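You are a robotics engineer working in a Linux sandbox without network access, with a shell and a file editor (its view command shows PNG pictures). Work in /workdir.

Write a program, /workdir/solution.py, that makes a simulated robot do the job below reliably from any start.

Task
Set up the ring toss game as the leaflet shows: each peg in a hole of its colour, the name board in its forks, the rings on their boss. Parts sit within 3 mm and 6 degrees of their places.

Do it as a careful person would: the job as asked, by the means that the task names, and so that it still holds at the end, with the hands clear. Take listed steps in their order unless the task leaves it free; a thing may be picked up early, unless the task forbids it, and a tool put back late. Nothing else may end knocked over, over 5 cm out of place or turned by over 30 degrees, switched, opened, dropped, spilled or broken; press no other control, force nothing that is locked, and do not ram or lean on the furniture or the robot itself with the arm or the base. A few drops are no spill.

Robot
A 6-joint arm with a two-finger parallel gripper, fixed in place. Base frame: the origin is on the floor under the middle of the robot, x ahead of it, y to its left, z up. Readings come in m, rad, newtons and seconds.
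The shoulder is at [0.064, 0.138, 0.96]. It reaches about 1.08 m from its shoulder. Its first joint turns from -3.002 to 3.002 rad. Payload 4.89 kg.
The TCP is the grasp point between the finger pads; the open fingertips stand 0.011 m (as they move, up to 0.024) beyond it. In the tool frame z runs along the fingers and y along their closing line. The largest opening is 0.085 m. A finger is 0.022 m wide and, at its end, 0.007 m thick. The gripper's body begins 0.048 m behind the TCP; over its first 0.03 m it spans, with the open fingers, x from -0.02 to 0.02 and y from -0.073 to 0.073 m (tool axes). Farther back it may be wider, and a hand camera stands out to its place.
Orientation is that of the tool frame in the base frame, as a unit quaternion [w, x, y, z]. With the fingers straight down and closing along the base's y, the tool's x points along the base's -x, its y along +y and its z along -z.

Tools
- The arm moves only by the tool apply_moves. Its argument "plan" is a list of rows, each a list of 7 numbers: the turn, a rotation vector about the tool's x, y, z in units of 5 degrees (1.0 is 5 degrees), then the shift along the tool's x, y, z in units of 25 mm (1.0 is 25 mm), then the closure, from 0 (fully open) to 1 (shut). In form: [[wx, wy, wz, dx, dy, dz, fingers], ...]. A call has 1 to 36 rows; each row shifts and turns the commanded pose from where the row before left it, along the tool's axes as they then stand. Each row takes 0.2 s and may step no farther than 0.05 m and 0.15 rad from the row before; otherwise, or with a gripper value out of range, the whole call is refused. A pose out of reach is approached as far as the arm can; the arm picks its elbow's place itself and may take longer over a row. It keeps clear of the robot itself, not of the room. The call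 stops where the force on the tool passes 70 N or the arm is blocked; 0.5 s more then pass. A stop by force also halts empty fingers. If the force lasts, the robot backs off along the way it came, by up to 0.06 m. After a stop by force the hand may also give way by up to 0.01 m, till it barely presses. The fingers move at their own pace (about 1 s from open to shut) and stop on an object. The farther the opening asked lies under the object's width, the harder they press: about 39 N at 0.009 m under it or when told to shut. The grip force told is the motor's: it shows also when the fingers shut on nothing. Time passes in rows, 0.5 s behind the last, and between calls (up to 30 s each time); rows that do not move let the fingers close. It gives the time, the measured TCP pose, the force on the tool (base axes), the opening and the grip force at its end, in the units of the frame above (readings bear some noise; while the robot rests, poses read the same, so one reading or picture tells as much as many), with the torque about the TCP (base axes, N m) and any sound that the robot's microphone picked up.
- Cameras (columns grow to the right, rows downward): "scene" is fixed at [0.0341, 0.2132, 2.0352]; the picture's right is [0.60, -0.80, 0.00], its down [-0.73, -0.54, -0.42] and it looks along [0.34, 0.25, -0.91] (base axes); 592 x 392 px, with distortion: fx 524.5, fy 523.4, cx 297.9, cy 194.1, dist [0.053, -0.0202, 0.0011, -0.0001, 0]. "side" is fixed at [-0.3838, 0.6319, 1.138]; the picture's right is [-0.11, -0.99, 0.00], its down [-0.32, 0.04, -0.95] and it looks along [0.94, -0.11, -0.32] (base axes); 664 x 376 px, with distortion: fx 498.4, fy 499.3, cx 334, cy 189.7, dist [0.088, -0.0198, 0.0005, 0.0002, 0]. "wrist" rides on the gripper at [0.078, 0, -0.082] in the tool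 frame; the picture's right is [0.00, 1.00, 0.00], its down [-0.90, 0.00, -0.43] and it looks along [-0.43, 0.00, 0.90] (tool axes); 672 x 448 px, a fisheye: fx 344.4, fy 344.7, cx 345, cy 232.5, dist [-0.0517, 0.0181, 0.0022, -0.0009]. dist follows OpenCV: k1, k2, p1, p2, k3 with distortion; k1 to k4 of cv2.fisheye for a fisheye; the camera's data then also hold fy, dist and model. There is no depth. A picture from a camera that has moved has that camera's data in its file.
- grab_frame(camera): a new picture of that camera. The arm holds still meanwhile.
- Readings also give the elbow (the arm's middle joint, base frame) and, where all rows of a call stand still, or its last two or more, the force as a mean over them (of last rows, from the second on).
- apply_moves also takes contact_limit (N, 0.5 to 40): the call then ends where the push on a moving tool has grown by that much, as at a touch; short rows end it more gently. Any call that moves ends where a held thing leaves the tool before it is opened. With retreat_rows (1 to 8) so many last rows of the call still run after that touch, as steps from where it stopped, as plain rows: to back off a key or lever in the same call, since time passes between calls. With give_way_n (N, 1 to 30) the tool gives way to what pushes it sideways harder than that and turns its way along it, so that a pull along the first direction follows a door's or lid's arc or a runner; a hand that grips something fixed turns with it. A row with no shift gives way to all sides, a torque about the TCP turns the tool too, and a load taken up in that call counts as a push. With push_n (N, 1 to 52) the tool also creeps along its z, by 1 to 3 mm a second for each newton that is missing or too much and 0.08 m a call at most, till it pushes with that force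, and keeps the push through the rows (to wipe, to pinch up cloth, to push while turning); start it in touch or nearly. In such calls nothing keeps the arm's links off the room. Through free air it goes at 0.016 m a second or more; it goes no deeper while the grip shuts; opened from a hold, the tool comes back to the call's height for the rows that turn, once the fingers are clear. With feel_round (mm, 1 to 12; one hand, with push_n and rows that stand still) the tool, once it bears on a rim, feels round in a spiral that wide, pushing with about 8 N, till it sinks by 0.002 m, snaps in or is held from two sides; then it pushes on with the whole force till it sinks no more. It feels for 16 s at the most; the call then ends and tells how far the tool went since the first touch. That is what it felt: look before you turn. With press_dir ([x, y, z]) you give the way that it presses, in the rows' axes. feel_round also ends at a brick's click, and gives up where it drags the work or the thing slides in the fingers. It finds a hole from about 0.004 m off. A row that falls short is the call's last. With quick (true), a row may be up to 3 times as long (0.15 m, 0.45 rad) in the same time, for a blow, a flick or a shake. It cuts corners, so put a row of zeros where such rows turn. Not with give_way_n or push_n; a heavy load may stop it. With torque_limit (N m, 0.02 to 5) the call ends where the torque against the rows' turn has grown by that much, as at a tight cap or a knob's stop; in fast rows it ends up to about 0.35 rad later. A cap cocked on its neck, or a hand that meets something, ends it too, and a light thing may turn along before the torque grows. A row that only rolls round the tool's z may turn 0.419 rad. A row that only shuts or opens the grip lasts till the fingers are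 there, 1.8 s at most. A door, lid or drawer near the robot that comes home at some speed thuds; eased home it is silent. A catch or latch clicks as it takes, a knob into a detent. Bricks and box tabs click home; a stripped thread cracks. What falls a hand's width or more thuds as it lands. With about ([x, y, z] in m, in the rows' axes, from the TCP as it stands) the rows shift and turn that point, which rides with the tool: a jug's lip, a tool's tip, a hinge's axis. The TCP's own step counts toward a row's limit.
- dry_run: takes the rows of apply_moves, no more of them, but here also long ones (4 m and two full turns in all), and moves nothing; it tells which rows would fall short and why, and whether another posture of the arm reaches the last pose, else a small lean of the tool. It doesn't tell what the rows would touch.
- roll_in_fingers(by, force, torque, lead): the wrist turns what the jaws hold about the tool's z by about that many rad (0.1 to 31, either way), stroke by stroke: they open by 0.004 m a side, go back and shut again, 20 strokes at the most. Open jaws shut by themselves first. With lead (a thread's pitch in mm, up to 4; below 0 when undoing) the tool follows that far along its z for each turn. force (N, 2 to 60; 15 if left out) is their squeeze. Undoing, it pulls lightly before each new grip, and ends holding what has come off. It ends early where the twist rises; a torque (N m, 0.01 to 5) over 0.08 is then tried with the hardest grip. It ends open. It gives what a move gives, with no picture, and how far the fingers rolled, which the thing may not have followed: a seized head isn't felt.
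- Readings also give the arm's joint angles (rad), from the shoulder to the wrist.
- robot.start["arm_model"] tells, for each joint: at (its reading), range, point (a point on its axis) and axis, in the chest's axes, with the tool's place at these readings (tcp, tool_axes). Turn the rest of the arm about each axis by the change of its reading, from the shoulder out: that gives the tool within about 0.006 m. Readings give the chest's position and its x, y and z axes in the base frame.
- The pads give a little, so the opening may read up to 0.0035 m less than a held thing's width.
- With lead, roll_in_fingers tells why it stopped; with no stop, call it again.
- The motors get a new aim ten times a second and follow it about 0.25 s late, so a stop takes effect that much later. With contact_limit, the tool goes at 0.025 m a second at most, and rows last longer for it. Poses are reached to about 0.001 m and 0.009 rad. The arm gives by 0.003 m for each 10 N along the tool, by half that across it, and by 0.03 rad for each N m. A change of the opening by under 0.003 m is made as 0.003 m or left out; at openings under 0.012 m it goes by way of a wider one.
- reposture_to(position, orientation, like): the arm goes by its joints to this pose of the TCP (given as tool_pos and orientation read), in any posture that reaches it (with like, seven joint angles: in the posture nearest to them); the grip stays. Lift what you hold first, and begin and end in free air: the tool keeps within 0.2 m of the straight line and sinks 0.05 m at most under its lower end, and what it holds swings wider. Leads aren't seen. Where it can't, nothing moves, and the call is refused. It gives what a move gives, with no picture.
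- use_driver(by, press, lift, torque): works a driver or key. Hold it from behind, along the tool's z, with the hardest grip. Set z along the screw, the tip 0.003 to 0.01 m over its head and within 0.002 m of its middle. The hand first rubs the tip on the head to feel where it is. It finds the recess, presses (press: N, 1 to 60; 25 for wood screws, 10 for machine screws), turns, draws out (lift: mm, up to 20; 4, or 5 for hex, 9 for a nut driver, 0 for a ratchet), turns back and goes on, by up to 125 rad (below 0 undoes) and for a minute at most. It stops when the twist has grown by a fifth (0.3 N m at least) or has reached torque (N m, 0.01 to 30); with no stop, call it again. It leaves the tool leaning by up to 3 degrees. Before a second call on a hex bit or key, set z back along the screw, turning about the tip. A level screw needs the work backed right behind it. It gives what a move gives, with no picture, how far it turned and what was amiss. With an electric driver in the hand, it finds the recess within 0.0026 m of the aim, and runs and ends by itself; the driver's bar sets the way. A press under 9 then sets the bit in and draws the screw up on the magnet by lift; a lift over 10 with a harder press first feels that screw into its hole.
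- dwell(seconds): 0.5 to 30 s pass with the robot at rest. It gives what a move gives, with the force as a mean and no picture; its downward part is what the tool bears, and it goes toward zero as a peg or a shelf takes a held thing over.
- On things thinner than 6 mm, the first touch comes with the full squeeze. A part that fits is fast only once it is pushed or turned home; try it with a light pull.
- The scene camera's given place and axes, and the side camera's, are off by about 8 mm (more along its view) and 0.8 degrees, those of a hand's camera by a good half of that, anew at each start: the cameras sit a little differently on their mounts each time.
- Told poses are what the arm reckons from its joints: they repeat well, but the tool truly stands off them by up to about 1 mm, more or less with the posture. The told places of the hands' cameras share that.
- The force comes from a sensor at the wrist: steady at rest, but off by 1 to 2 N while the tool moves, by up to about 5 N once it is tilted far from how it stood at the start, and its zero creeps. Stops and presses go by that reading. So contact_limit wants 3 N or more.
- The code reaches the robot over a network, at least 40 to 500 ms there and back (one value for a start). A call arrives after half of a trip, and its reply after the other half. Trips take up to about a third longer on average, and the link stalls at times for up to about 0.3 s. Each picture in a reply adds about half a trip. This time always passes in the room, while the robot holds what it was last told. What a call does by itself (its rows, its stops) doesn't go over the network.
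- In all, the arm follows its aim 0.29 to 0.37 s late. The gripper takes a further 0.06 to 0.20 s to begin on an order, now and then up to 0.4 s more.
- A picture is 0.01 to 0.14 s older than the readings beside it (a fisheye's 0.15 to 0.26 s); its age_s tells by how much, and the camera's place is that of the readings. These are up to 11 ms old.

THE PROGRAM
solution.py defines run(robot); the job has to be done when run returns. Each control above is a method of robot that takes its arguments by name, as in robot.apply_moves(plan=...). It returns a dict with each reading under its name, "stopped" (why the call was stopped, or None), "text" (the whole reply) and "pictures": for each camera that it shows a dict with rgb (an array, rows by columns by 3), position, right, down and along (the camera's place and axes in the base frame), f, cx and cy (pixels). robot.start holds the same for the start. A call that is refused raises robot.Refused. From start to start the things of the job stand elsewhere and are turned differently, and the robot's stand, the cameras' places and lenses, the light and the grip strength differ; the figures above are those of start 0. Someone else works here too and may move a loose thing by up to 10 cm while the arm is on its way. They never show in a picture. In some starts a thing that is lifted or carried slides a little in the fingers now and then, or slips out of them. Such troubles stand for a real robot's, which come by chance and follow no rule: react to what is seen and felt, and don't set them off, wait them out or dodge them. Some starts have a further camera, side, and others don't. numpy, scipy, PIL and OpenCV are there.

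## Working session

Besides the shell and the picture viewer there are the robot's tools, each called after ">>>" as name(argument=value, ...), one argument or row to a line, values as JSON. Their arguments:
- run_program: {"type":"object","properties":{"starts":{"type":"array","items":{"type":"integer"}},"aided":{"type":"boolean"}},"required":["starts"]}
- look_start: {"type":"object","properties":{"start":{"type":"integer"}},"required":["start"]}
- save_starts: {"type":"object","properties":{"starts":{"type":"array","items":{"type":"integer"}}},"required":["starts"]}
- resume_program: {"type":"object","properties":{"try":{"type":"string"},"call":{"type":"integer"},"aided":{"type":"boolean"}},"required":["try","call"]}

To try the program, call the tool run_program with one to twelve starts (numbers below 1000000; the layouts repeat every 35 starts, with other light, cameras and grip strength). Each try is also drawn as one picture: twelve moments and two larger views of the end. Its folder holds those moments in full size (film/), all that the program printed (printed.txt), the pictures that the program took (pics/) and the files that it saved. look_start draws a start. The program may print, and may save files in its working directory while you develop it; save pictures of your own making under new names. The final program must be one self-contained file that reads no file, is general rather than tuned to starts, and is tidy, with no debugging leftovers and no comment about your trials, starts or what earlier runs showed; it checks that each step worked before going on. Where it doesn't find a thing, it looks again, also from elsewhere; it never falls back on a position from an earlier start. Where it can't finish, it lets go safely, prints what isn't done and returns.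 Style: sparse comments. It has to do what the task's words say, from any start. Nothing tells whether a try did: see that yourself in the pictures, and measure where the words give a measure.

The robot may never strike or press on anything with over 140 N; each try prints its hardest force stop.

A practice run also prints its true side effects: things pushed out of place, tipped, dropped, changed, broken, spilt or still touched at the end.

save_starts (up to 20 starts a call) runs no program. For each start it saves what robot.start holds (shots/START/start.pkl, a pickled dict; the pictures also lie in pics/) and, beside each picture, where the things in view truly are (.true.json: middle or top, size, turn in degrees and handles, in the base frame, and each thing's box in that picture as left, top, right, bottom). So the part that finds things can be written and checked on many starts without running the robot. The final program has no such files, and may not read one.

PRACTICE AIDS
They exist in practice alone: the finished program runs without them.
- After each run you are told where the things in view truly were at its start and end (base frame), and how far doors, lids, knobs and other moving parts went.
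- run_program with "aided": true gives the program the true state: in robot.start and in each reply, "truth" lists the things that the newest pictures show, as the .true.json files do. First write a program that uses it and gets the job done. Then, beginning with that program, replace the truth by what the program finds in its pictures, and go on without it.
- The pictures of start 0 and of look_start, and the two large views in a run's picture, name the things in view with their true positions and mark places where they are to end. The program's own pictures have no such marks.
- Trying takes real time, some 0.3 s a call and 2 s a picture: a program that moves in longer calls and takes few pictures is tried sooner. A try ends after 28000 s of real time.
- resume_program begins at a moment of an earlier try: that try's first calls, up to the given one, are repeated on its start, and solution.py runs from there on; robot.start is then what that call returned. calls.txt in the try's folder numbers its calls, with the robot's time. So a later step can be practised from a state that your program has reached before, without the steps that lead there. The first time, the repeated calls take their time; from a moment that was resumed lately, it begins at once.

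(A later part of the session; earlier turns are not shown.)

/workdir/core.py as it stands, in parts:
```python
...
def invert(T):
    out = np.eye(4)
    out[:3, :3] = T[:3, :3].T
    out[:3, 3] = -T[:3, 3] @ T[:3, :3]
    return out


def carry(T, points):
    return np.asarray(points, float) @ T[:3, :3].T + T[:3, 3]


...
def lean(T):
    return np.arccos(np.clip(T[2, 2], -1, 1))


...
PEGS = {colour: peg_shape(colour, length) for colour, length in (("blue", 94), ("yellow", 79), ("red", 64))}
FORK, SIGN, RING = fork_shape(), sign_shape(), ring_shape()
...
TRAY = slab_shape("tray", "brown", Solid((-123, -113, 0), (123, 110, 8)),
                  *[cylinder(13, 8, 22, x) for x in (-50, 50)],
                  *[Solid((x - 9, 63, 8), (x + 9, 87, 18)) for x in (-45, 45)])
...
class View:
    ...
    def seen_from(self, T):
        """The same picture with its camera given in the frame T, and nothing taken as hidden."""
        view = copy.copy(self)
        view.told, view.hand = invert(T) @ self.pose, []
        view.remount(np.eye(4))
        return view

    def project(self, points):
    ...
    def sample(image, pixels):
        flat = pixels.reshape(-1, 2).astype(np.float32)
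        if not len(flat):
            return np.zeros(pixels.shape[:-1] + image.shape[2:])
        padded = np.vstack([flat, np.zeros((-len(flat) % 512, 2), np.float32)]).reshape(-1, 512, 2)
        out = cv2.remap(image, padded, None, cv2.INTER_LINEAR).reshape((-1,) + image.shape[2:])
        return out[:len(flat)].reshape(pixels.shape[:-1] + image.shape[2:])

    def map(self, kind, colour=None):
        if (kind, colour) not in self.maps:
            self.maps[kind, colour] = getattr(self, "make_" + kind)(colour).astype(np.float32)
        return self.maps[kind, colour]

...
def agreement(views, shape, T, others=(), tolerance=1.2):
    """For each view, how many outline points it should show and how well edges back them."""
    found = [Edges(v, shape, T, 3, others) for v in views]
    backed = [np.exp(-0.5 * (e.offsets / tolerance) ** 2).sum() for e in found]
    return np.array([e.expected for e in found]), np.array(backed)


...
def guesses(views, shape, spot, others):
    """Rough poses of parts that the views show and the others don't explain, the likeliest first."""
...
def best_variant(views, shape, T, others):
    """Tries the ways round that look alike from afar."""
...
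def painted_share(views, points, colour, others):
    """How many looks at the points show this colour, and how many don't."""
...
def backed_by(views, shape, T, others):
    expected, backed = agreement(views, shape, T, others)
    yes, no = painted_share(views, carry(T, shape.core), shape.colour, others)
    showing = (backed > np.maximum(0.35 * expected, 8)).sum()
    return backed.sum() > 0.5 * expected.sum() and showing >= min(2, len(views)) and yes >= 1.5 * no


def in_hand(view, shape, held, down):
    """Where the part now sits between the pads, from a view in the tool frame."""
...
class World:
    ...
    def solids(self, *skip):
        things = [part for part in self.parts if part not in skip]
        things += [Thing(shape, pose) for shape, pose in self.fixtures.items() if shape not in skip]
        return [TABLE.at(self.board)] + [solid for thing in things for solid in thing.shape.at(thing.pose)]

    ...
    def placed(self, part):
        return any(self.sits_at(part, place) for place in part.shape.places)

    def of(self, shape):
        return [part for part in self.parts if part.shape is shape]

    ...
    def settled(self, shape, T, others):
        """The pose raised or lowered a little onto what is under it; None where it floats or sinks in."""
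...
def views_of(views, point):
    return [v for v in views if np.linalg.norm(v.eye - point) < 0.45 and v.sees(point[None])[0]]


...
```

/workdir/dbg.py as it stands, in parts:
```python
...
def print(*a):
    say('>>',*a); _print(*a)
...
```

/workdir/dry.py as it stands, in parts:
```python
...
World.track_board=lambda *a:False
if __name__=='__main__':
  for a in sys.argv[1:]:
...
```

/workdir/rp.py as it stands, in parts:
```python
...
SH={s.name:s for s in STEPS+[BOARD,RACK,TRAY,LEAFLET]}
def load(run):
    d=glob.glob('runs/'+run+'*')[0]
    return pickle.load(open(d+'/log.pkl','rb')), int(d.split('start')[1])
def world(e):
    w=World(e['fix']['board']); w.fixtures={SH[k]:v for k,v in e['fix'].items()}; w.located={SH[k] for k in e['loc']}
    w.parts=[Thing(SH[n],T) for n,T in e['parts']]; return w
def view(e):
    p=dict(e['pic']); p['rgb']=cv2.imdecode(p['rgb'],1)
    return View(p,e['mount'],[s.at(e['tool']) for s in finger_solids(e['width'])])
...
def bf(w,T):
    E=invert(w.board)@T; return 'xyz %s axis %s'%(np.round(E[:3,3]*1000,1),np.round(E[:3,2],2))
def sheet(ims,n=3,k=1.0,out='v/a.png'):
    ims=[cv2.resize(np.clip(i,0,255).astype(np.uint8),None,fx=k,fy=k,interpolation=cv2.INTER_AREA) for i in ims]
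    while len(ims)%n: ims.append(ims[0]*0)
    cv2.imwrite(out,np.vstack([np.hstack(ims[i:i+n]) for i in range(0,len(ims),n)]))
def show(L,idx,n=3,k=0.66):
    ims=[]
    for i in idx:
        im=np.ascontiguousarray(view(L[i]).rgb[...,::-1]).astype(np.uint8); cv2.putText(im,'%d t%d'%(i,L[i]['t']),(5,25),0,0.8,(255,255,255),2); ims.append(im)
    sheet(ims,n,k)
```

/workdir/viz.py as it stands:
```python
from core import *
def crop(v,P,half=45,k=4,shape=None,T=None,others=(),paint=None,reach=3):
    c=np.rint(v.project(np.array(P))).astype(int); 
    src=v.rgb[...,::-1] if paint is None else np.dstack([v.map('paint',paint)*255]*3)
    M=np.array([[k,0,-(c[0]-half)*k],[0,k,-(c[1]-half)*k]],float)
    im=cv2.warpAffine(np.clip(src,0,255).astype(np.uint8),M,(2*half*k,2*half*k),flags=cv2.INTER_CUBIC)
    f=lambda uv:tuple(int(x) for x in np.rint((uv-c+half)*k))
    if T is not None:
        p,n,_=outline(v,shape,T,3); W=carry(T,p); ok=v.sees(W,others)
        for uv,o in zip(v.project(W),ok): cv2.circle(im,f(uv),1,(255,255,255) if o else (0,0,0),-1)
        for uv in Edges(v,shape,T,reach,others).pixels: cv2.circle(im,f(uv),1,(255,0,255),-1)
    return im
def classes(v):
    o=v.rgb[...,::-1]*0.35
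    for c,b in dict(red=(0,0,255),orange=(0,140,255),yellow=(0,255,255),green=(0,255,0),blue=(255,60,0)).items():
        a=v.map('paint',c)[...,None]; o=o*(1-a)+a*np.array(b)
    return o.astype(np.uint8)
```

```bash
cd /workdir; export OMP_NUM_THREADS=1; head -22 runs/013_start4/trace.txt | cut -c1-150; head -12 runs/013_start13/trace.txt| cut -c1-150; cat > t22.py <<'EOF'
from rp import *
import viz
ims=[]
for r,i in (('013_start4',None),('013_start13',None)):
    L,s=load(r); n=[int(l.split()[1][1:]) for l in open(glob.glob('runs/'+r)[0]+'/trace.txt') if 'was moved' in l][0]-1
    for j in (n-2,n-1,n):
        e=L[j]; w=world(L[n]); v=view(e); p=[p for p in w.of(FORK) if not w.placed(p)][0]
        print(j,bf(w,p.pose),painted_share([v],carry(p.pose,FORK.core),'green',w.solids(p)),v.sample(v.map('hsv'),v.project(carry(p.pose,FORK.core))).round(2).tolist())
        ims.append(viz.crop(v,p.middle,50,4,FORK,p.pose))
sheet(ims,3)
EOF
python3 t22.py
```

```text
33 #7 calibration 6 0.43 [-0.09 -0.92 6.1] [263.7 549.5 719.6]
92 #15 survey [1 1 3 3 3 3] 3
110 #17 take fork 20.0 36.0 0.00 0.00 0 0.00
129 #19 put place 0.11 0.01
139 #20   touch place -0.60
194 #28 take fork 22.0 38.0 106.0 46.0 2 0.79
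224 #30 put rack 60.2 2.45
236 #31   touch rack 0.60
250 #33 take fork 22.0 38.0 0.00 0.00 0 0.00
255 #34 >> Trying again: a fork was moved.
265 #36 take fork 22.0 38.0 0.00 0.00 0 0.00
267 #37 >> Trying again: a fork was moved.
277 #39 take fork 22.0 38.0 0.00 0.00 0 0.00
279 #40 >> Trying again: a fork was moved.
289 #42 take fork 22.0 38.0 0.00 0.00 0 0.00
292 #43 >> Trying again: a fork was moved.
302 #45 take fork 22.0 38.0 0.00 0.00 0 0.00
304 #46 >> Trying again: a fork was moved.
314 #48 take fork 22.0 38.0 0.00 0.00 0 0.00
316 #49 >> Trying again: a fork was moved.
326 #51 take fork 22.0 38.0 0.00 0.00 0 0.00
329 #52 >> Trying again: a fork was moved.
36 #7 calibration 6 0.37 [1.10 -1.96 -8.5] [423.4 641.7 719.5]
95 #15 survey [2 1 3 3 3 3] 3
120 #17 take fork 22.0 38.0 0.00 0.00 0 0.01
127 #18 >> Trying again: a fork was moved.
136 #20 take fork 22.0 38.0 0.00 0.00 0 0.01
141 #21 >> Trying again: a fork was moved.
149 #23 take fork 20.0 36.0 0.00 0.00 0 0.00
168 #25 put place 0.15 0.00
179 #26   touch place -0.80
194 #28 take fork 22.0 38.0 0.00 0.00 0 0.01
198 #29 >> Trying again: a fork was moved.
205 #31 take fork 22.0 38.0 0.00 0.00 0 0.01
31 xyz [-324.4   10.9    8. ] axis [0. 0. 1.] (np.float32(1.2121553), np.float32(3.7878447)) [[131.02999877929688, 0.20999999344348907, 0.30000001192092896], [112.30000305175781, 0.550000011920929, 0.25999999046325684], [133.25, 0.2800000011920929, 0.3100000023841858], [129.24000549316406, 0.17000000178813934, 0.3199999928474426], [126.38999938964844, 0.14000000059604645, 0.3499999940395355]]
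32 xyz [-324.4   10.9    8. ] axis [0. 0. 1.] (np.float32(5.0), np.float32(0.0)) [[89.16999816894531, 0.5400000214576721, 0.25], [95.37000274658203, 0.5199999809265137, 0.25], [87.16999816894531, 0.5400000214576721, 0.25], [132.61000061035156, 0.44999998807907104, 0.47999998927116394], [137.63999938964844, 0.49000000953674316, 0.550000011920929]]
33 xyz [-324.4   10.9    8. ] axis [0. 0. 1.] (np.float32(1.4192735), np.float32(3.5807266)) [[130.5, 0.23999999463558197, 0.3199999928474426], [115.80000305175781, 0.5199999809265137, 0.30000001192092896], [133.8000030517578, 0.30000001192092896, 0.3199999928474426], [129.99000549316406, 0.1899999976158142, 0.33000001311302185], [127.66000366210938, 0.15000000596046448, 0.3499999940395355]]
15 xyz [225.1  66.3   8. ] axis [0. 0. 1.] (np.float32(5.0), np.float32(0.0)) [[104.22000122070312, 0.5400000214576721, 0.27000001072883606], [104.80000305175781, 0.5299999713897705, 0.2800000011920929], [102.5999984741211, 0.5400000214576721, 0.27000001072883606], [137.64999389648438, 0.47999998927116394, 0.5], [135.69000244140625, 0.49000000953674316, 0.4300000071525574]]
16 xyz [225.1  66.3   8. ] axis [0. 0. 1.] (np.float32(5.0), np.float32(0.0)) [[116.91999816894531, 0.4399999976158142, 0.5299999713897705], [124.20999908447266, 0.44999998807907104, 0.5199999809265137], [119.38999938964844, 0.4399999976158142, 0.5099999904632568], [126.38999938964844, 0.44999998807907104, 0.550000011920929], [140.2100067138672, 0.4099999964237213, 0.6100000143051147]]
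17 xyz [225.1  66.3   8. ] axis [0. 0. 1.] (np.float32(1.2632546), np.float32(3.7367454)) [[146.8800048828125, 0.20999999344348907, 0.30000001192092896], [98.37000274658203, 0.5799999833106995, 0.25], [136.9499969482422, 0.2800000011920929, 0.2800000011920929], [146.85000610351562, 0.17000000178813934, 0.3499999940395355], [140.8699951171875, 0.17000000178813934, 0.3799999952316284]]
```

View /workdir/v/a.png

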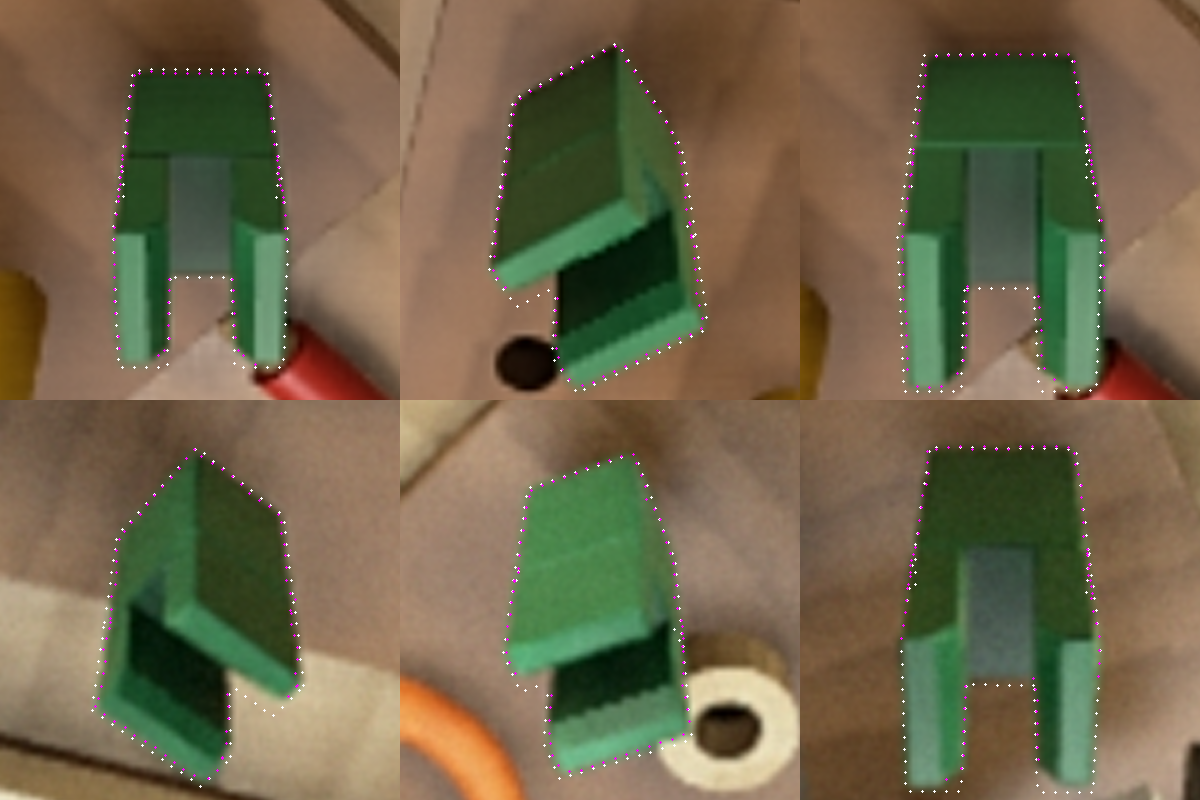

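```bash
cd /workdir && export OMP_NUM_THREADS=1; cat > t22.py <<'EOF'
from rp import *
L,s=load('013_start4')
last=None
for i,e in enumerate(L[:31]):
    t=[(x['centre'],x['tilt']) for x in e['truth'] or [] if 'fork' in x['name'] or 'name' in x['name']]
    if t!=last: print(i,int(e['t']),t)
    last=t
show(L,[11,12,13,14,15,17,22,25,28])
EOF
python3 t22.py
```

```text
0 6 [([0.509, 0.41, 0.766], 0), ([0.58, 0.34, 0.766], 0), ([0.597, 0.428, 0.758], 0)]
18 129 [([0.509, 0.41, 0.766], 0), ([0.58, 0.339, 0.8], 0), ([0.597, 0.428, 0.758], 0)]
19 133 [([0.462, 0.458, 0.748], 106), ([0.376, 0.597, 0.823], 0), ([0.572, 0.455, 0.758], 0)]
20 149 [([0.462, 0.458, 0.748], 106), ([0.376, 0.597, 0.767], 0), ([0.572, 0.455, 0.758], 0)]
29 224 [([0.462, 0.458, 0.782], 106), ([0.376, 0.597, 0.767], 0), ([0.572, 0.455, 0.758], 0)]
30 230 [([0.041, 0.783, 0.82], 0), ([0.376, 0.597, 0.767], 0), ([0.572, 0.455, 0.758], 0)]
```

View /workdir/v/a.png

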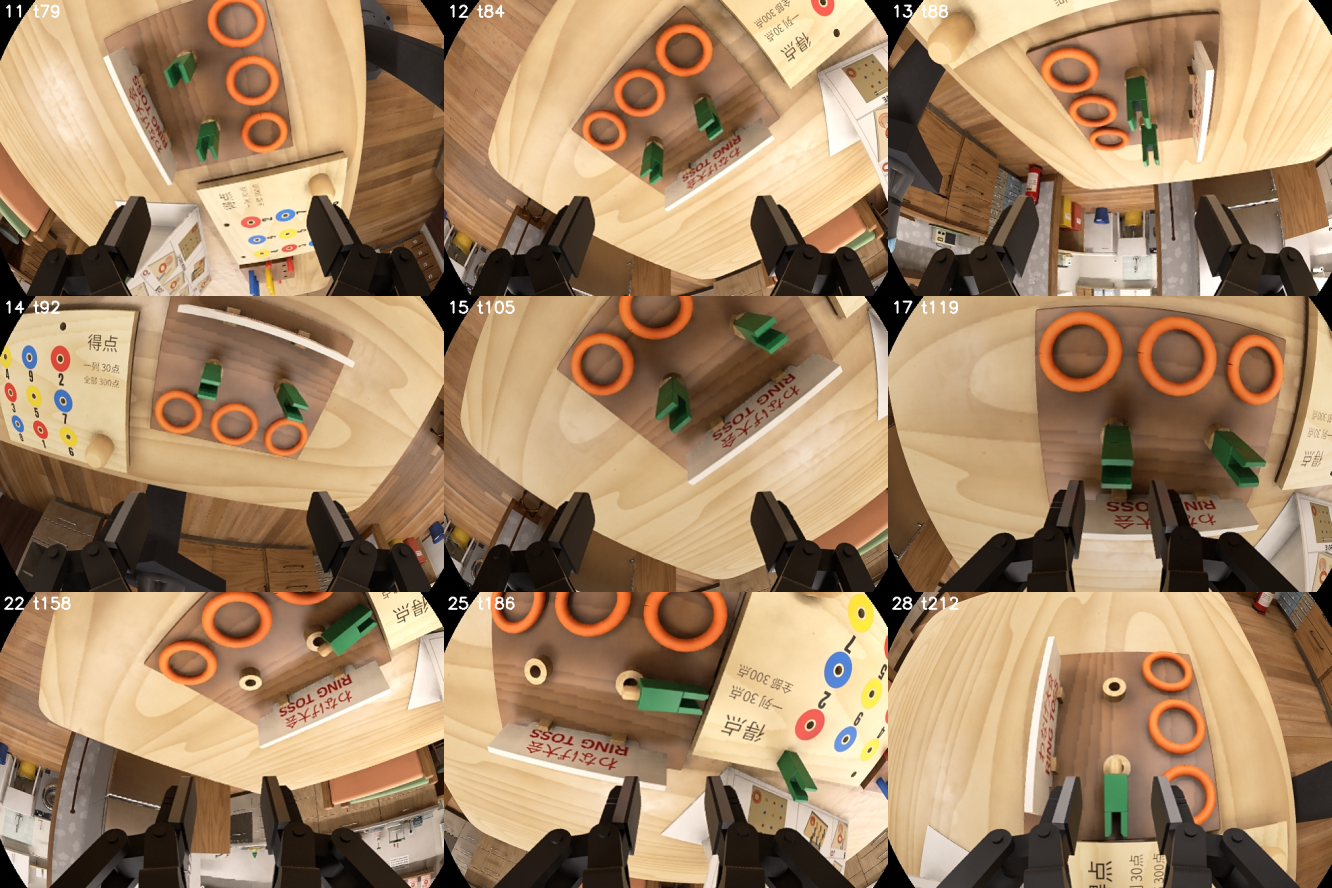

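```bash
cd /workdir && export OMP_NUM_THREADS=1; cat > t25.py <<'EOF'
from rp import *
import viz
np.set_printoptions(precision=2,suppress=True)
L,s=load('013_start4'); w=world(L[15]); V=[view(e) for e in L[11:15]]
spot=carry(w.board,(0.3,0.04,0)); others=w.solids(); ims=[]
for g in itertools.islice(guesses(V,FORK,spot,others),6):
    vs=views_of(V,carry(g,FORK.core[0])); T=best_variant(vs,FORK,g,others)
    print(bf(w,g),'->',bf(w,T),agreement(vs,FORK,T,others),painted_share(vs,carry(T,FORK.core),'green',others),backed_by(vs,FORK,T,others),w.settled(FORK,T,others) is not None)
    ims+=[viz.crop(v,carry(T,FORK.core[0]),40,3,FORK,T) for v in V]
print([bf(w,p.pose) for p in w.of(FORK)],bf(w,w.fixtures[TRAY]))
sheet(ims[:12],4)
EOF
python3 t25.py
```

```text
xyz [273.8  62.7   2.4] axis [0.   0.34 0.94] -> xyz [271.3  67.9   8.4] axis [0.01 0.29 0.96] (array([66, 66, 86, 59]), array([19.02, 21.35, 15.27, 35.58])) (np.float32(19.169058), np.float32(0.83094215)) False False
xyz [274.9  83.4   5.4] axis [-0.09 -0.33  0.94] -> xyz [271.4  81.    7. ] axis [-0.01 -0.31  0.95] (array([72, 41, 74, 87]), array([18.34, 10.45, 12.63, 41.38])) (np.float32(18.236649), np.float32(1.7633514)) False False
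xyz [245.8  76.4  12.4] axis [ 0.64 -0.    0.77] -> xyz [252.7  75.3  14.2] axis [ 0.6  -0.06  0.8 ] (array([48, 72, 87, 79]), array([11.32,  6.03, 51.68,  7.43])) (np.float32(14.071524), np.float32(5.9284763)) False True
xyz [260.8  88.2  26.4] axis [ 0.3  -0.17  0.94] -> xyz [262.4  83.1  21.8] axis [ 0.26 -0.14  0.96] (array([64, 75, 66, 73]), array([26.1 ,  6.19,  0.97,  7.8 ])) (np.float32(17.229136), np.float32(2.7708645)) False True
xyz [276.6  79.6  26.4] axis [-0.17 -0.3   0.94] -> xyz [279.   81.3  20.1] axis [-0.2  -0.33  0.92] (array([ 69,  56, 101,  88]), array([15.59, 28.66,  8.46,  9.49])) (np.float32(17.33664), np.float32(2.6633606)) False True
xyz [293.6  89.    0.4] axis [-0.56 -0.32  0.77] -> xyz [292.1  88.5   2.3] axis [-0.55 -0.33  0.76] (array([63, 57, 78, 79]), array([ 7.34,  7.38, 10.72,  3.05])) (np.float32(16.037605), np.float32(2.9623947)) False False
['xyz [371.8  73.    8. ] axis [0. 0. 1.]'] xyz [319.9  71.4   0. ] axis [0. 0. 1.]
```

View /workdir/v/a.png

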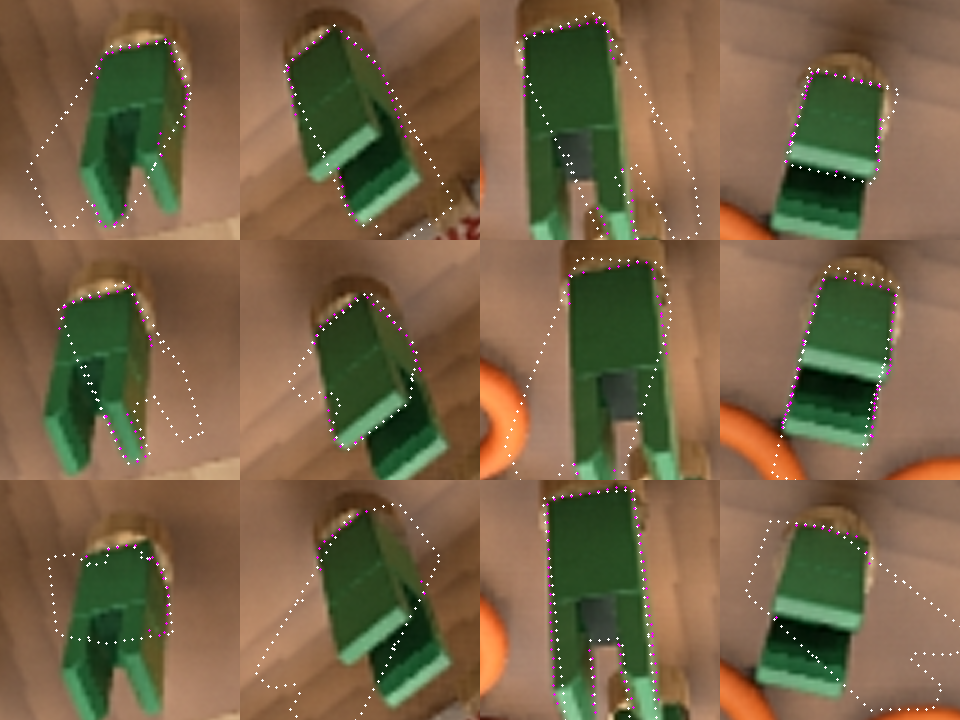

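```bash
cd /workdir && export OMP_NUM_THREADS=1; for s in 9 20 22 27 34; do echo == $s; grep -B4 -A3 -m2 '>> Trying' runs/013_start$s/trace.txt | cut -c1-120; done; grep -h -E 'stopped|felt|survey|calib' runs/013_start*/trace.txt | cut -c1-170
```

```text
== 9
526 #63 put place 0.16 0.00
538 #64   touch place -2.30
556 #66 take yellow peg 16.0 32.0 0.00 0.00 0 0.00
571 #68 put place 0.18 0.00
574 #68 >> Trying again: a yellow peg slipped out of the fingers.
618 #76 take yellow peg 16.0 32.0 90.0 30.0 0.40 0.88
637 #78 put place 60.0 1.17
652 #79   touch place -0.77
== 20
132 #19 put place 0.21 0.00
137 #20   in hand [0.00 -0.00 -1.50] 0.00
143 #20   touch place 2.40
166 #24 take fork 20.0 30.0 90.0 30.0 1.40 1.15
194 #25 >> Trying again: a fork slipped out of the fingers.
239 #33 take fork 20.0 30.0 90.0 30.0 1.40 1.08
270 #35   in hand [-1.48 -0.00 2.61] 0.00
270 #35 put rack 60.2 2.38
--
390 #50   in hand [0.01 -0.00 3.00] 0.00
396 #50   touch place -3.8
426 #55 take blue peg 16.0 32.0 0.00 0.00 0 0.01
443 #57 put place 0.07 0.00
445 #57 >> Trying again: a blue peg slipped out of the fingers.
459 #59 take blue peg 16.0 32.0 0.00 0.00 0 0.01
475 #61 put place 0.16 0.00
485 #62   touch place -0.60
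== 22
927 #105   in hand [-0.14 -0.00 0.78] 0.04
933 #105   touch place -0.68
949 #107 take ring 69.0 85.0 0.00 0.00 0.30 0.46
967 #109   in hand [-0.56 -0.00 0.02] 0.31
967 #109 >> Trying again: nowhere to put a ring.
989 #111 take ring 69.0 85.0 0.00 0.00 0.30 0.47
1011 #113 put place 0.14 0.40
1022 #114   touch place 0.20
== 27
923 #107 take ring 69.0 85.0 0.00 0.00 0.30 0.49
946 #109 put place 0.22 0.32
958 #110   touch place -0.30
972 #112 take ring 69.0 85.0 0.00 0.00 0.30 0.48
991 #113 >> Trying again: the fingers missed a ring.
1014 #117 take ring 69.0 85.0 0.00 0.00 0.30 0.47
1035 #119 put place 0.15 0.34
1045 #120   touch place -0.20
== 34
902 #107 put place 45.0 0.71
914 #108   touch place -0.69
938 #112 take red peg 16.0 32.0 155.8 35.8 0.40 0.63
969 #114   in hand [-1.75 -0.00 -2.44] 0.00
969 #114 >> Trying again: nowhere to put a red peg.
1007 #118 take red peg 16.0 32.0 155.9 35.9 0.40 0.55
1036 #120   in hand [2.61 -0.00 3.7] 0.00
1036 #120 put rest 30.1 1.25
1041 #121   in hand [2.23 -0.00 -3.9] 0.00
1041 #121 >> Trying again: nowhere to put a red peg.
1078 #125 take red peg 16.0 32.0 90.0 15.0 0.40 0.77
1106 #127 put place 75.0 2.16
1128 #128   touch place 12.6
36 #7 calibration 6 0.37 [1.10 -1.96 -8.5] [423.4 641.7 719.5]
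95 #15 survey [2 1 3 3 3 3] 3
37 #7 calibration 6 0.33 [-1.80 -5.1 3.7] [256.1 539.6 720.6]
94 #15 survey [2 1 3 3 3 3] 3
35 #7 calibration 6 0.35 [-1.03 -3.6 -7.9] [328.0 533.3 720.1]
89 #15 survey [2 1 3 3 3 3] 3
290 #37   felt 2.13 [0.09 0.86]  it sank and bears again, or is held from t
34 #7 calibration 6 0.35 [-2.83 3.7 2.76] [428.9 635.2 719.7]
94 #15 survey [2 1 3 3 3 3] 3
655 #78   felt -0.80 [-0.67 -1.63]  it sank and bears again, or is held from t
36 #7 calibration 6 0.37 [2.23 1.01 -10.3] [431.1 565.1 720.7]
87 #15 survey [2 1 3 3 3 3] 2
293 #35   felt -0.43 [-1.22 2.99]  it sank and bears again, or is held from t
805 #95   felt 1.18 [-2.31 -4.2]  it sank and bears again, or is held from t
36 #7 calibration 6 0.35 [-2.93 -0.45 -1.89] [317.4 538.1 720.4]
92 #15 survey [2 1 3 3 3 3] 3
280 #35   felt 4.7 [-3.1 0.29]  it sank and bears again, or is held from t
350 #42   felt -3.8 [-1.27 1.77]  it sank and bears again, or is held from t
1134 #129   felt -1.09 [-0.05 0.85]  it sank and bears again, or is held from t
33 #7 calibration 6 0.43 [-0.09 -0.92 6.1] [263.7 549.5 719.6]
92 #15 survey [1 1 3 3 3 3] 3
38 #7 calibration 6 0.32 [2.80 -1.81 -8.3] [437.3 571.0 720.8]
90 #15 survey [2 1 3 3 3 3] 2
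```

```bash
cd /workdir && export OMP_NUM_THREADS=1; cat >> rp.py <<'EOF'
def changes(L,name,a=0,b=None):
    last=set()
    for i,e in list(enumerate(L))[a:b]:
        if not e['fix']: continue
        B=invert(e['fix']['board']); t={(tuple(np.rint(carry(B,x['centre'])*1000).astype(int).tolist()),x['tilt']) for x in e['truth'] or [] if name in x['name']}
        new=[x for x in t if not any(np.abs(np.subtract(x[0],y[0])).max()<3 and abs(x[1]-y[1])<3 for y in last)]
        if new: print(i,int(e['t']),name,new)
        last=t
EOF
cat > t22.py <<'EOF'
from rp import *
L,s=load('013_start20'); changes(L,'blue',50); changes(L,'fork',15,40); print([bf(world(L[-1]),p.pose) for p in world(L[-1]).of(PEGS['blue'])])
M,s=load('013_start34'); changes(M,'red',95); changes(M,'fork',15,50)
N,s=load('013_start27'); changes(N,'ring',105)
K,s=load('013_start9'); changes(K,'yellow',60)
show([L[24],L[25],L[-1],M[110],M[112],M[113],N[112],N[113],N[114]],range(9))
EOF
python3 t22.py; sed -n 8,22p runs/013_start34/trace.txt | cut -c1-110
```

```text
50 404 blue [((-234, 69, 55), 0), ((-334, 67, 55), 0), ((-284, 68, 55), 0)]
56 443 blue [((-234, 69, 91), 0)]
57 454 blue [((-58, 41, 32), 90)]
60 475 blue [((-283, 68, 91), 0)]
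61 479 blue [((40, -10, 112), 0)]
62 494 blue [((40, -9, 57), 0)]
65 517 blue [((-334, 67, 90), 0)]
66 521 blue [((-110, -82, 112), 0)]
67 537 blue [((-111, -82, 57), 0)]
15 106 fork [((363, 59, 46), 0), ((212, 98, 19), 90)]
18 132 fork [((363, 59, 81), 0)]
19 137 fork [((45, 112, 101), 0)]
20 154 fork [((45, 112, 47), 0)]
34 270 fork [((212, 99, 94), 90)]
35 278 fork [((-331, -35, 100), 0)]
36 284 fork [((-331, -35, 60), 0)]
37 300 fork [((-332, -33, 46), 0)]
['xyz [ 40. -10.  10.] axis [0. 0. 1.]', 'xyz [-110.  -82.   10.] axis [0. 0. 1.]', 'xyz [-104.8   34.4   32. ] axis [0.99 0.15 0.  ]']
95 807 red [((-336, 37, 43), 22), ((-241, 189, 8), 90), ((-111, -10, 42), 0)]
99 850 red [((-240, 188, 52), 90)]
100 853 red [((-257, 95, 85), 90)]
101 873 red [((-257, 95, 30), 90)]
106 902 red [((-257, 95, 54), 90)]
107 908 red [((-36, -82, 98), 0)]
108 925 red [((-36, -82, 42), 0)]
113 969 red [((-335, 37, 67), 21)]
114 993 red [((-338, 36, 40), 0)]
119 1036 red [((-338, 36, 66), 0)]
120 1041 red [((-312, 44, 87), 66)]
121 1065 red [((-312, 44, 31), 90)]
126 1106 red [((-312, 44, 56), 90)]
127 1120 red [((38, 61, 129), 0)]
128 1128 red [((40, 61, 56), 0)]
129 1152 red [((39, 63, 42), 0)]
15 105 fork [((371, 110, 46), 0), ((242, 144, 18), 90)]
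18 129 fork [((372, 111, 81), 0)]
19 134 fork [((44, 110, 104), 2)]
20 151 fork [((45, 112, 47), 0)]
25 188 fork [((242, 145, 102), 90)]
26 198 fork [((105, 26, 92), 90)]
27 214 fork [((105, 27, 34), 90)]
32 247 fork [((106, 26, 58), 90)]
33 258 fork [((-293, 27, 101), 0)]
34 265 fork [((-292, 26, 60), 0)]
35 286 fork [((-293, 25, 101), 0)]
36 304 fork [((-293, 25, 46), 0)]
39 331 fork [((-293, 25, 110), 1)]
40 336 fork [((-115, 112, 103), 1)]
41 343 fork [((-113, 112, 62), 1)]
42 360 fork [((-115, 113, 47), 0)]
105 915 ring [((314, -32, 13), 0), ((231, -32, 13), 0), ((0, 0, 33), 0), ((397, -34, 13), 0)]
108 946 ring [((231, -32, 48), 0)]
109 951 ring [((118, -80, 94), 0)]
110 967 ring [((118, -80, 29), 0)]
113 1000 ring [((229, -16, 13), 0)]
118 1035 ring [((229, -16, 37), 0)]
119 1039 ring [((118, -80, 96), 0)]
120 1055 ring [((119, -80, 41), 0)]
123 1078 ring [((398, -34, 38), 0)]
124 1083 ring [((118, -81, 108), 0)]
125 1100 ring [((118, -81, 53), 0)]
60 510 yellow [((-35, -10, 49), 0), ((-294, 39, 47), 0), ((-344, 36, 47), 0)]
62 526 yellow [((-294, 39, 81), 0)]
63 531 yellow [((-111, 62, 105), 0)]
64 551 yellow [((-110, 62, 49), 0)]
67 571 yellow [((-343, 37, 82), 0)]
68 580 yellow [((-270, 74, 30), 90)]
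77 637 yellow [((-270, 74, 54), 90)]
78 644 yellow [((40, -82, 105), 1)]
79 664 yellow [((39, -82, 49), 0)]
188 #26   in hand [-2.10 0.00 2.14] 0.00
188 #26 put rest 44.9 1.55
204 #27   touch rest -3.3
227 #31 take fork 22.0 38.0 90.0 30.0 0.50 0.79
247 #33 put rack 60.2 2.51
265 #34   touch rack 13.8
280 #35   felt 4.7 [-3.1 0.29]  it sank and bears again, or is held from t
282 #35 put rack 60.2 2.51
293 #36   touch rack 0.33
312 #38 take fork 22.0 32.0 0.00 0.00 0.10 0.34
331 #40 put place 0.11 0.08
336 #41   in hand [-2.63 0.00 2.98] 0.58
343 #41   touch place 10.5
350 #42   felt -3.8 [-1.27 1.77]  it sank and bears again, or is held from t
382 #47 take name board 8.0 24.0 0.00 0.00 0 0.18
```

View /workdir/v/a.png

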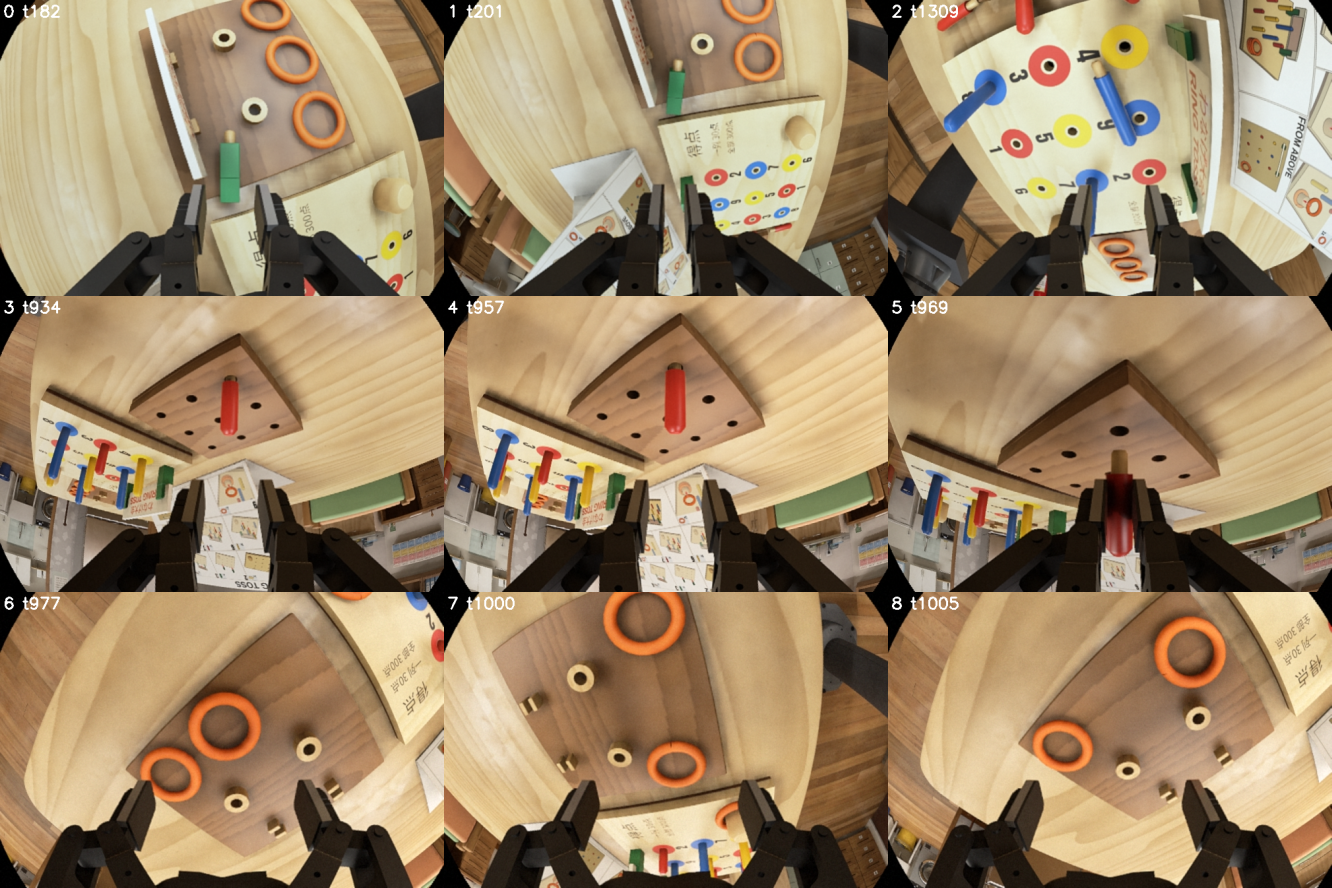

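```bash
cd /workdir && export OMP_NUM_THREADS=1; cat > t26.py <<'EOF'
from rp import *
np.set_printoptions(precision=1,suppress=True)
M,s=load('013_start34'); changes(M,'red',0,95)
CEN=lambda sh:np.array([0,0,(sh.length or (0.012 if sh is RING else 0.06))/2])
def cases(runs):
  for d in runs:
    L,s=load(d.split('/')[1]); prev=None
    for i,e in enumerate(L):
        if not e['held'] or not e['truth']: prev=None; continue
        sh=SH[e['held'][0]]
        if prev is None: prev=invert(e['held'][1])
        c=carry(e['tool']@prev,CEN(sh)); ts=[x for x in e['truth'] if sh.name in x['name'] and 'toss' not in x['name']]
        if not ts: continue
        x=min(ts,key=lambda x:np.linalg.norm(c-x['centre'])); true=carry(invert(e['tool']),x['centre'])
        yield d,i,e,sh,prev,true,x['tilt']
if __name__=='__main__':
  n=0
  for d,i,e,sh,prev,true,tilt in cases(sorted(glob.glob('runs/01[2-9]_*'))):
    est=in_hand(view(e).seen_from(e['tool']),sh,prev,-e['tool'][2,:3]); n+=1
    a=(true-carry(prev,CEN(sh)))*1000; b=(carry(est,CEN(sh))-carry(prev,CEN(sh)))*1000
    if np.abs(a).max()>2.2 or np.abs(b).max()>1.6: print(d[5:],i,sh.name[:4],'true',a,'est',b,'tilt',tilt,round(np.degrees(lean(e['tool']@prev))),round(np.degrees(lean(e['tool']@est))))
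  print(n)
EOF
python3 t26.py
```

```text
0 6 red [((-346, -3, 69), 0), ((-247, 164, 37), 90), ((-246, 1, 69), 0)]
1 14 red [((-245, 21, 41), 0), ((-344, 17, 41), 0), ((-243, 183, 9), 90)]
7 49 red [((-241, 188, 8), 90), ((-343, 22, 40), 0), ((-243, 25, 40), 0)]
35 286 red [((-243, 26, 89), 1), ((-344, 26, 90), 1)]
36 304 red [((-336, 38, 43), 23), ((-244, 19, 40), 0)]
92 781 red [((-243, 18, 75), 0)]
93 784 red [((-111, -10, 97), 0)]
94 802 red [((-111, -10, 42), 0)]
012_start0 32 name true [-0.4 -0.3 -1.6] est [0. 0. 3.] tilt 0 0 0
012_start0 57 yell true [ 0.1  0.9 -0.6] est [-0. -0.  3.] tilt 0 0 0
012_start0 62 yell true [ 0.4  0.2 -0.8] est [0. 0. 3.] tilt 0 0 0
012_start0 63 yell true [-0.2  1.2 -0.6] est [ 0.1  0.  43.5] tilt 0 0 0
012_start0 67 yell true [-0.3  1.1 -0.8] est [0. 0. 3.] tilt 0 0 0
012_start0 68 yell true [ 0.3  0.5 -0.4] est [ 0.1  0.  43.5] tilt 0 0 0
012_start0 75 red  true [ 0.2  1.  -0.3] est [ 0. -0.  3.] tilt 0 0 0
012_start0 76 red  true [ 0.5  0.1 -0.1] est [-0.1  0.  28.5] tilt 0 0 0
012_start0 80 red  true [-0.   0.1 -0.4] est [ 0. -0.  3.] tilt 0 0 0
012_start0 81 red  true [ 0.4  0.9 -0.5] est [-0.  0.  3.] tilt 0 0 0
012_start1 32 name true [0.6 0.  0. ] est [ 0. -0.  3.] tilt 0 0 0
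012_start1 58 yell true [-0.3 -0.2  3.4] est [-0.  0.  3.] tilt 0 0 0
013_start15 24 fork true [-0.  -0.5  5.8] est [-0. -0.  6.] tilt 0 0 0
013_start15 68 yell true [-0.3 -0.2  0.2] est [-0.  0.  3.] tilt 0 0 0
013_start20 19 fork true [-0.8  0.1 -0.6] est [ 0. -0. -3.] tilt 0 0 0
013_start20 34 fork true [-0.  -0.4 -0.3] est [-1.5 -0.   2.6] tilt 90 90 90
013_start20 49 name true [-0.3 -0.3 -0.8] est [ 0. -0.  3.] tilt 0 0 0
013_start22 23 fork true [-0.  -0.6 -0.4] est [-2.1 -0.   3.5] tilt 0 0 1
013_start22 62 yell true [-0.5 -0.1 -1.1] est [-0.  0.  3.] tilt 0 0 0
013_start22 77 red  true [-0.4 -0.3  0.6] est [13.4 -0.  23.5] tilt 0 0 0
013_start27 32 fork true [-0.5  0.4  0.1] est [-2.6  0.   1.5] tilt 90 90 90
013_start27 42 name true [-0.2  0.2  0.6] est [0. 0. 3.] tilt 0 0 0
013_start27 72 yell true [0.6 0.4 0.1] est [-0.  0.  3.] tilt 0 0 0
013_start27 73 yell true [0.6 0.5 0.4] est [-0.  -0.  10.5] tilt 0 0 0
013_start27 92 red  true [-0.6  0.   0.3] est [ 1.8  0.  -4.1] tilt 53 53 53
013_start27 101 red  true [1.1 0.6 0.9] est [ 2.6 -0.  -1.5] tilt 0 0 0
013_start34 18 fork true [-1.1  0.5  0.2] est [-2.3  0.   0.8] tilt 0 0 2
013_start34 19 fork true [-0.5 -0.  -0.6] est [-2.9  0.   2.4] tilt 2 2 1
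013_start34 25 fork true [0.  0.2 1.1] est [-2.1  0.   2.1] tilt 90 90 90
013_start34 40 fork true [-0.8  0.4  0.3] est [-3.  0.  3.] tilt 1 0 1
013_start34 41 fork true [-1.   0.4 -0.6] est [-2.7  0.   3. ] tilt 1 1 0
013_start34 113 red  true [9.8 0.4 5.4] est [-1.7 -0.  -2.4] tilt 21 156 156
013_start34 119 red  true [14.6  0.3  7.4] est [ 2.6 -0.   3.7] tilt 0 156 156
013_start34 120 red  true [15.9  0.6  8.3] est [-3.  -0.   5.2] tilt 66 90 90
013_start9 18 fork true [-0.2 -0.1  0.9] est [-2.4 -0.   2. ] tilt 0 0 2
260
```

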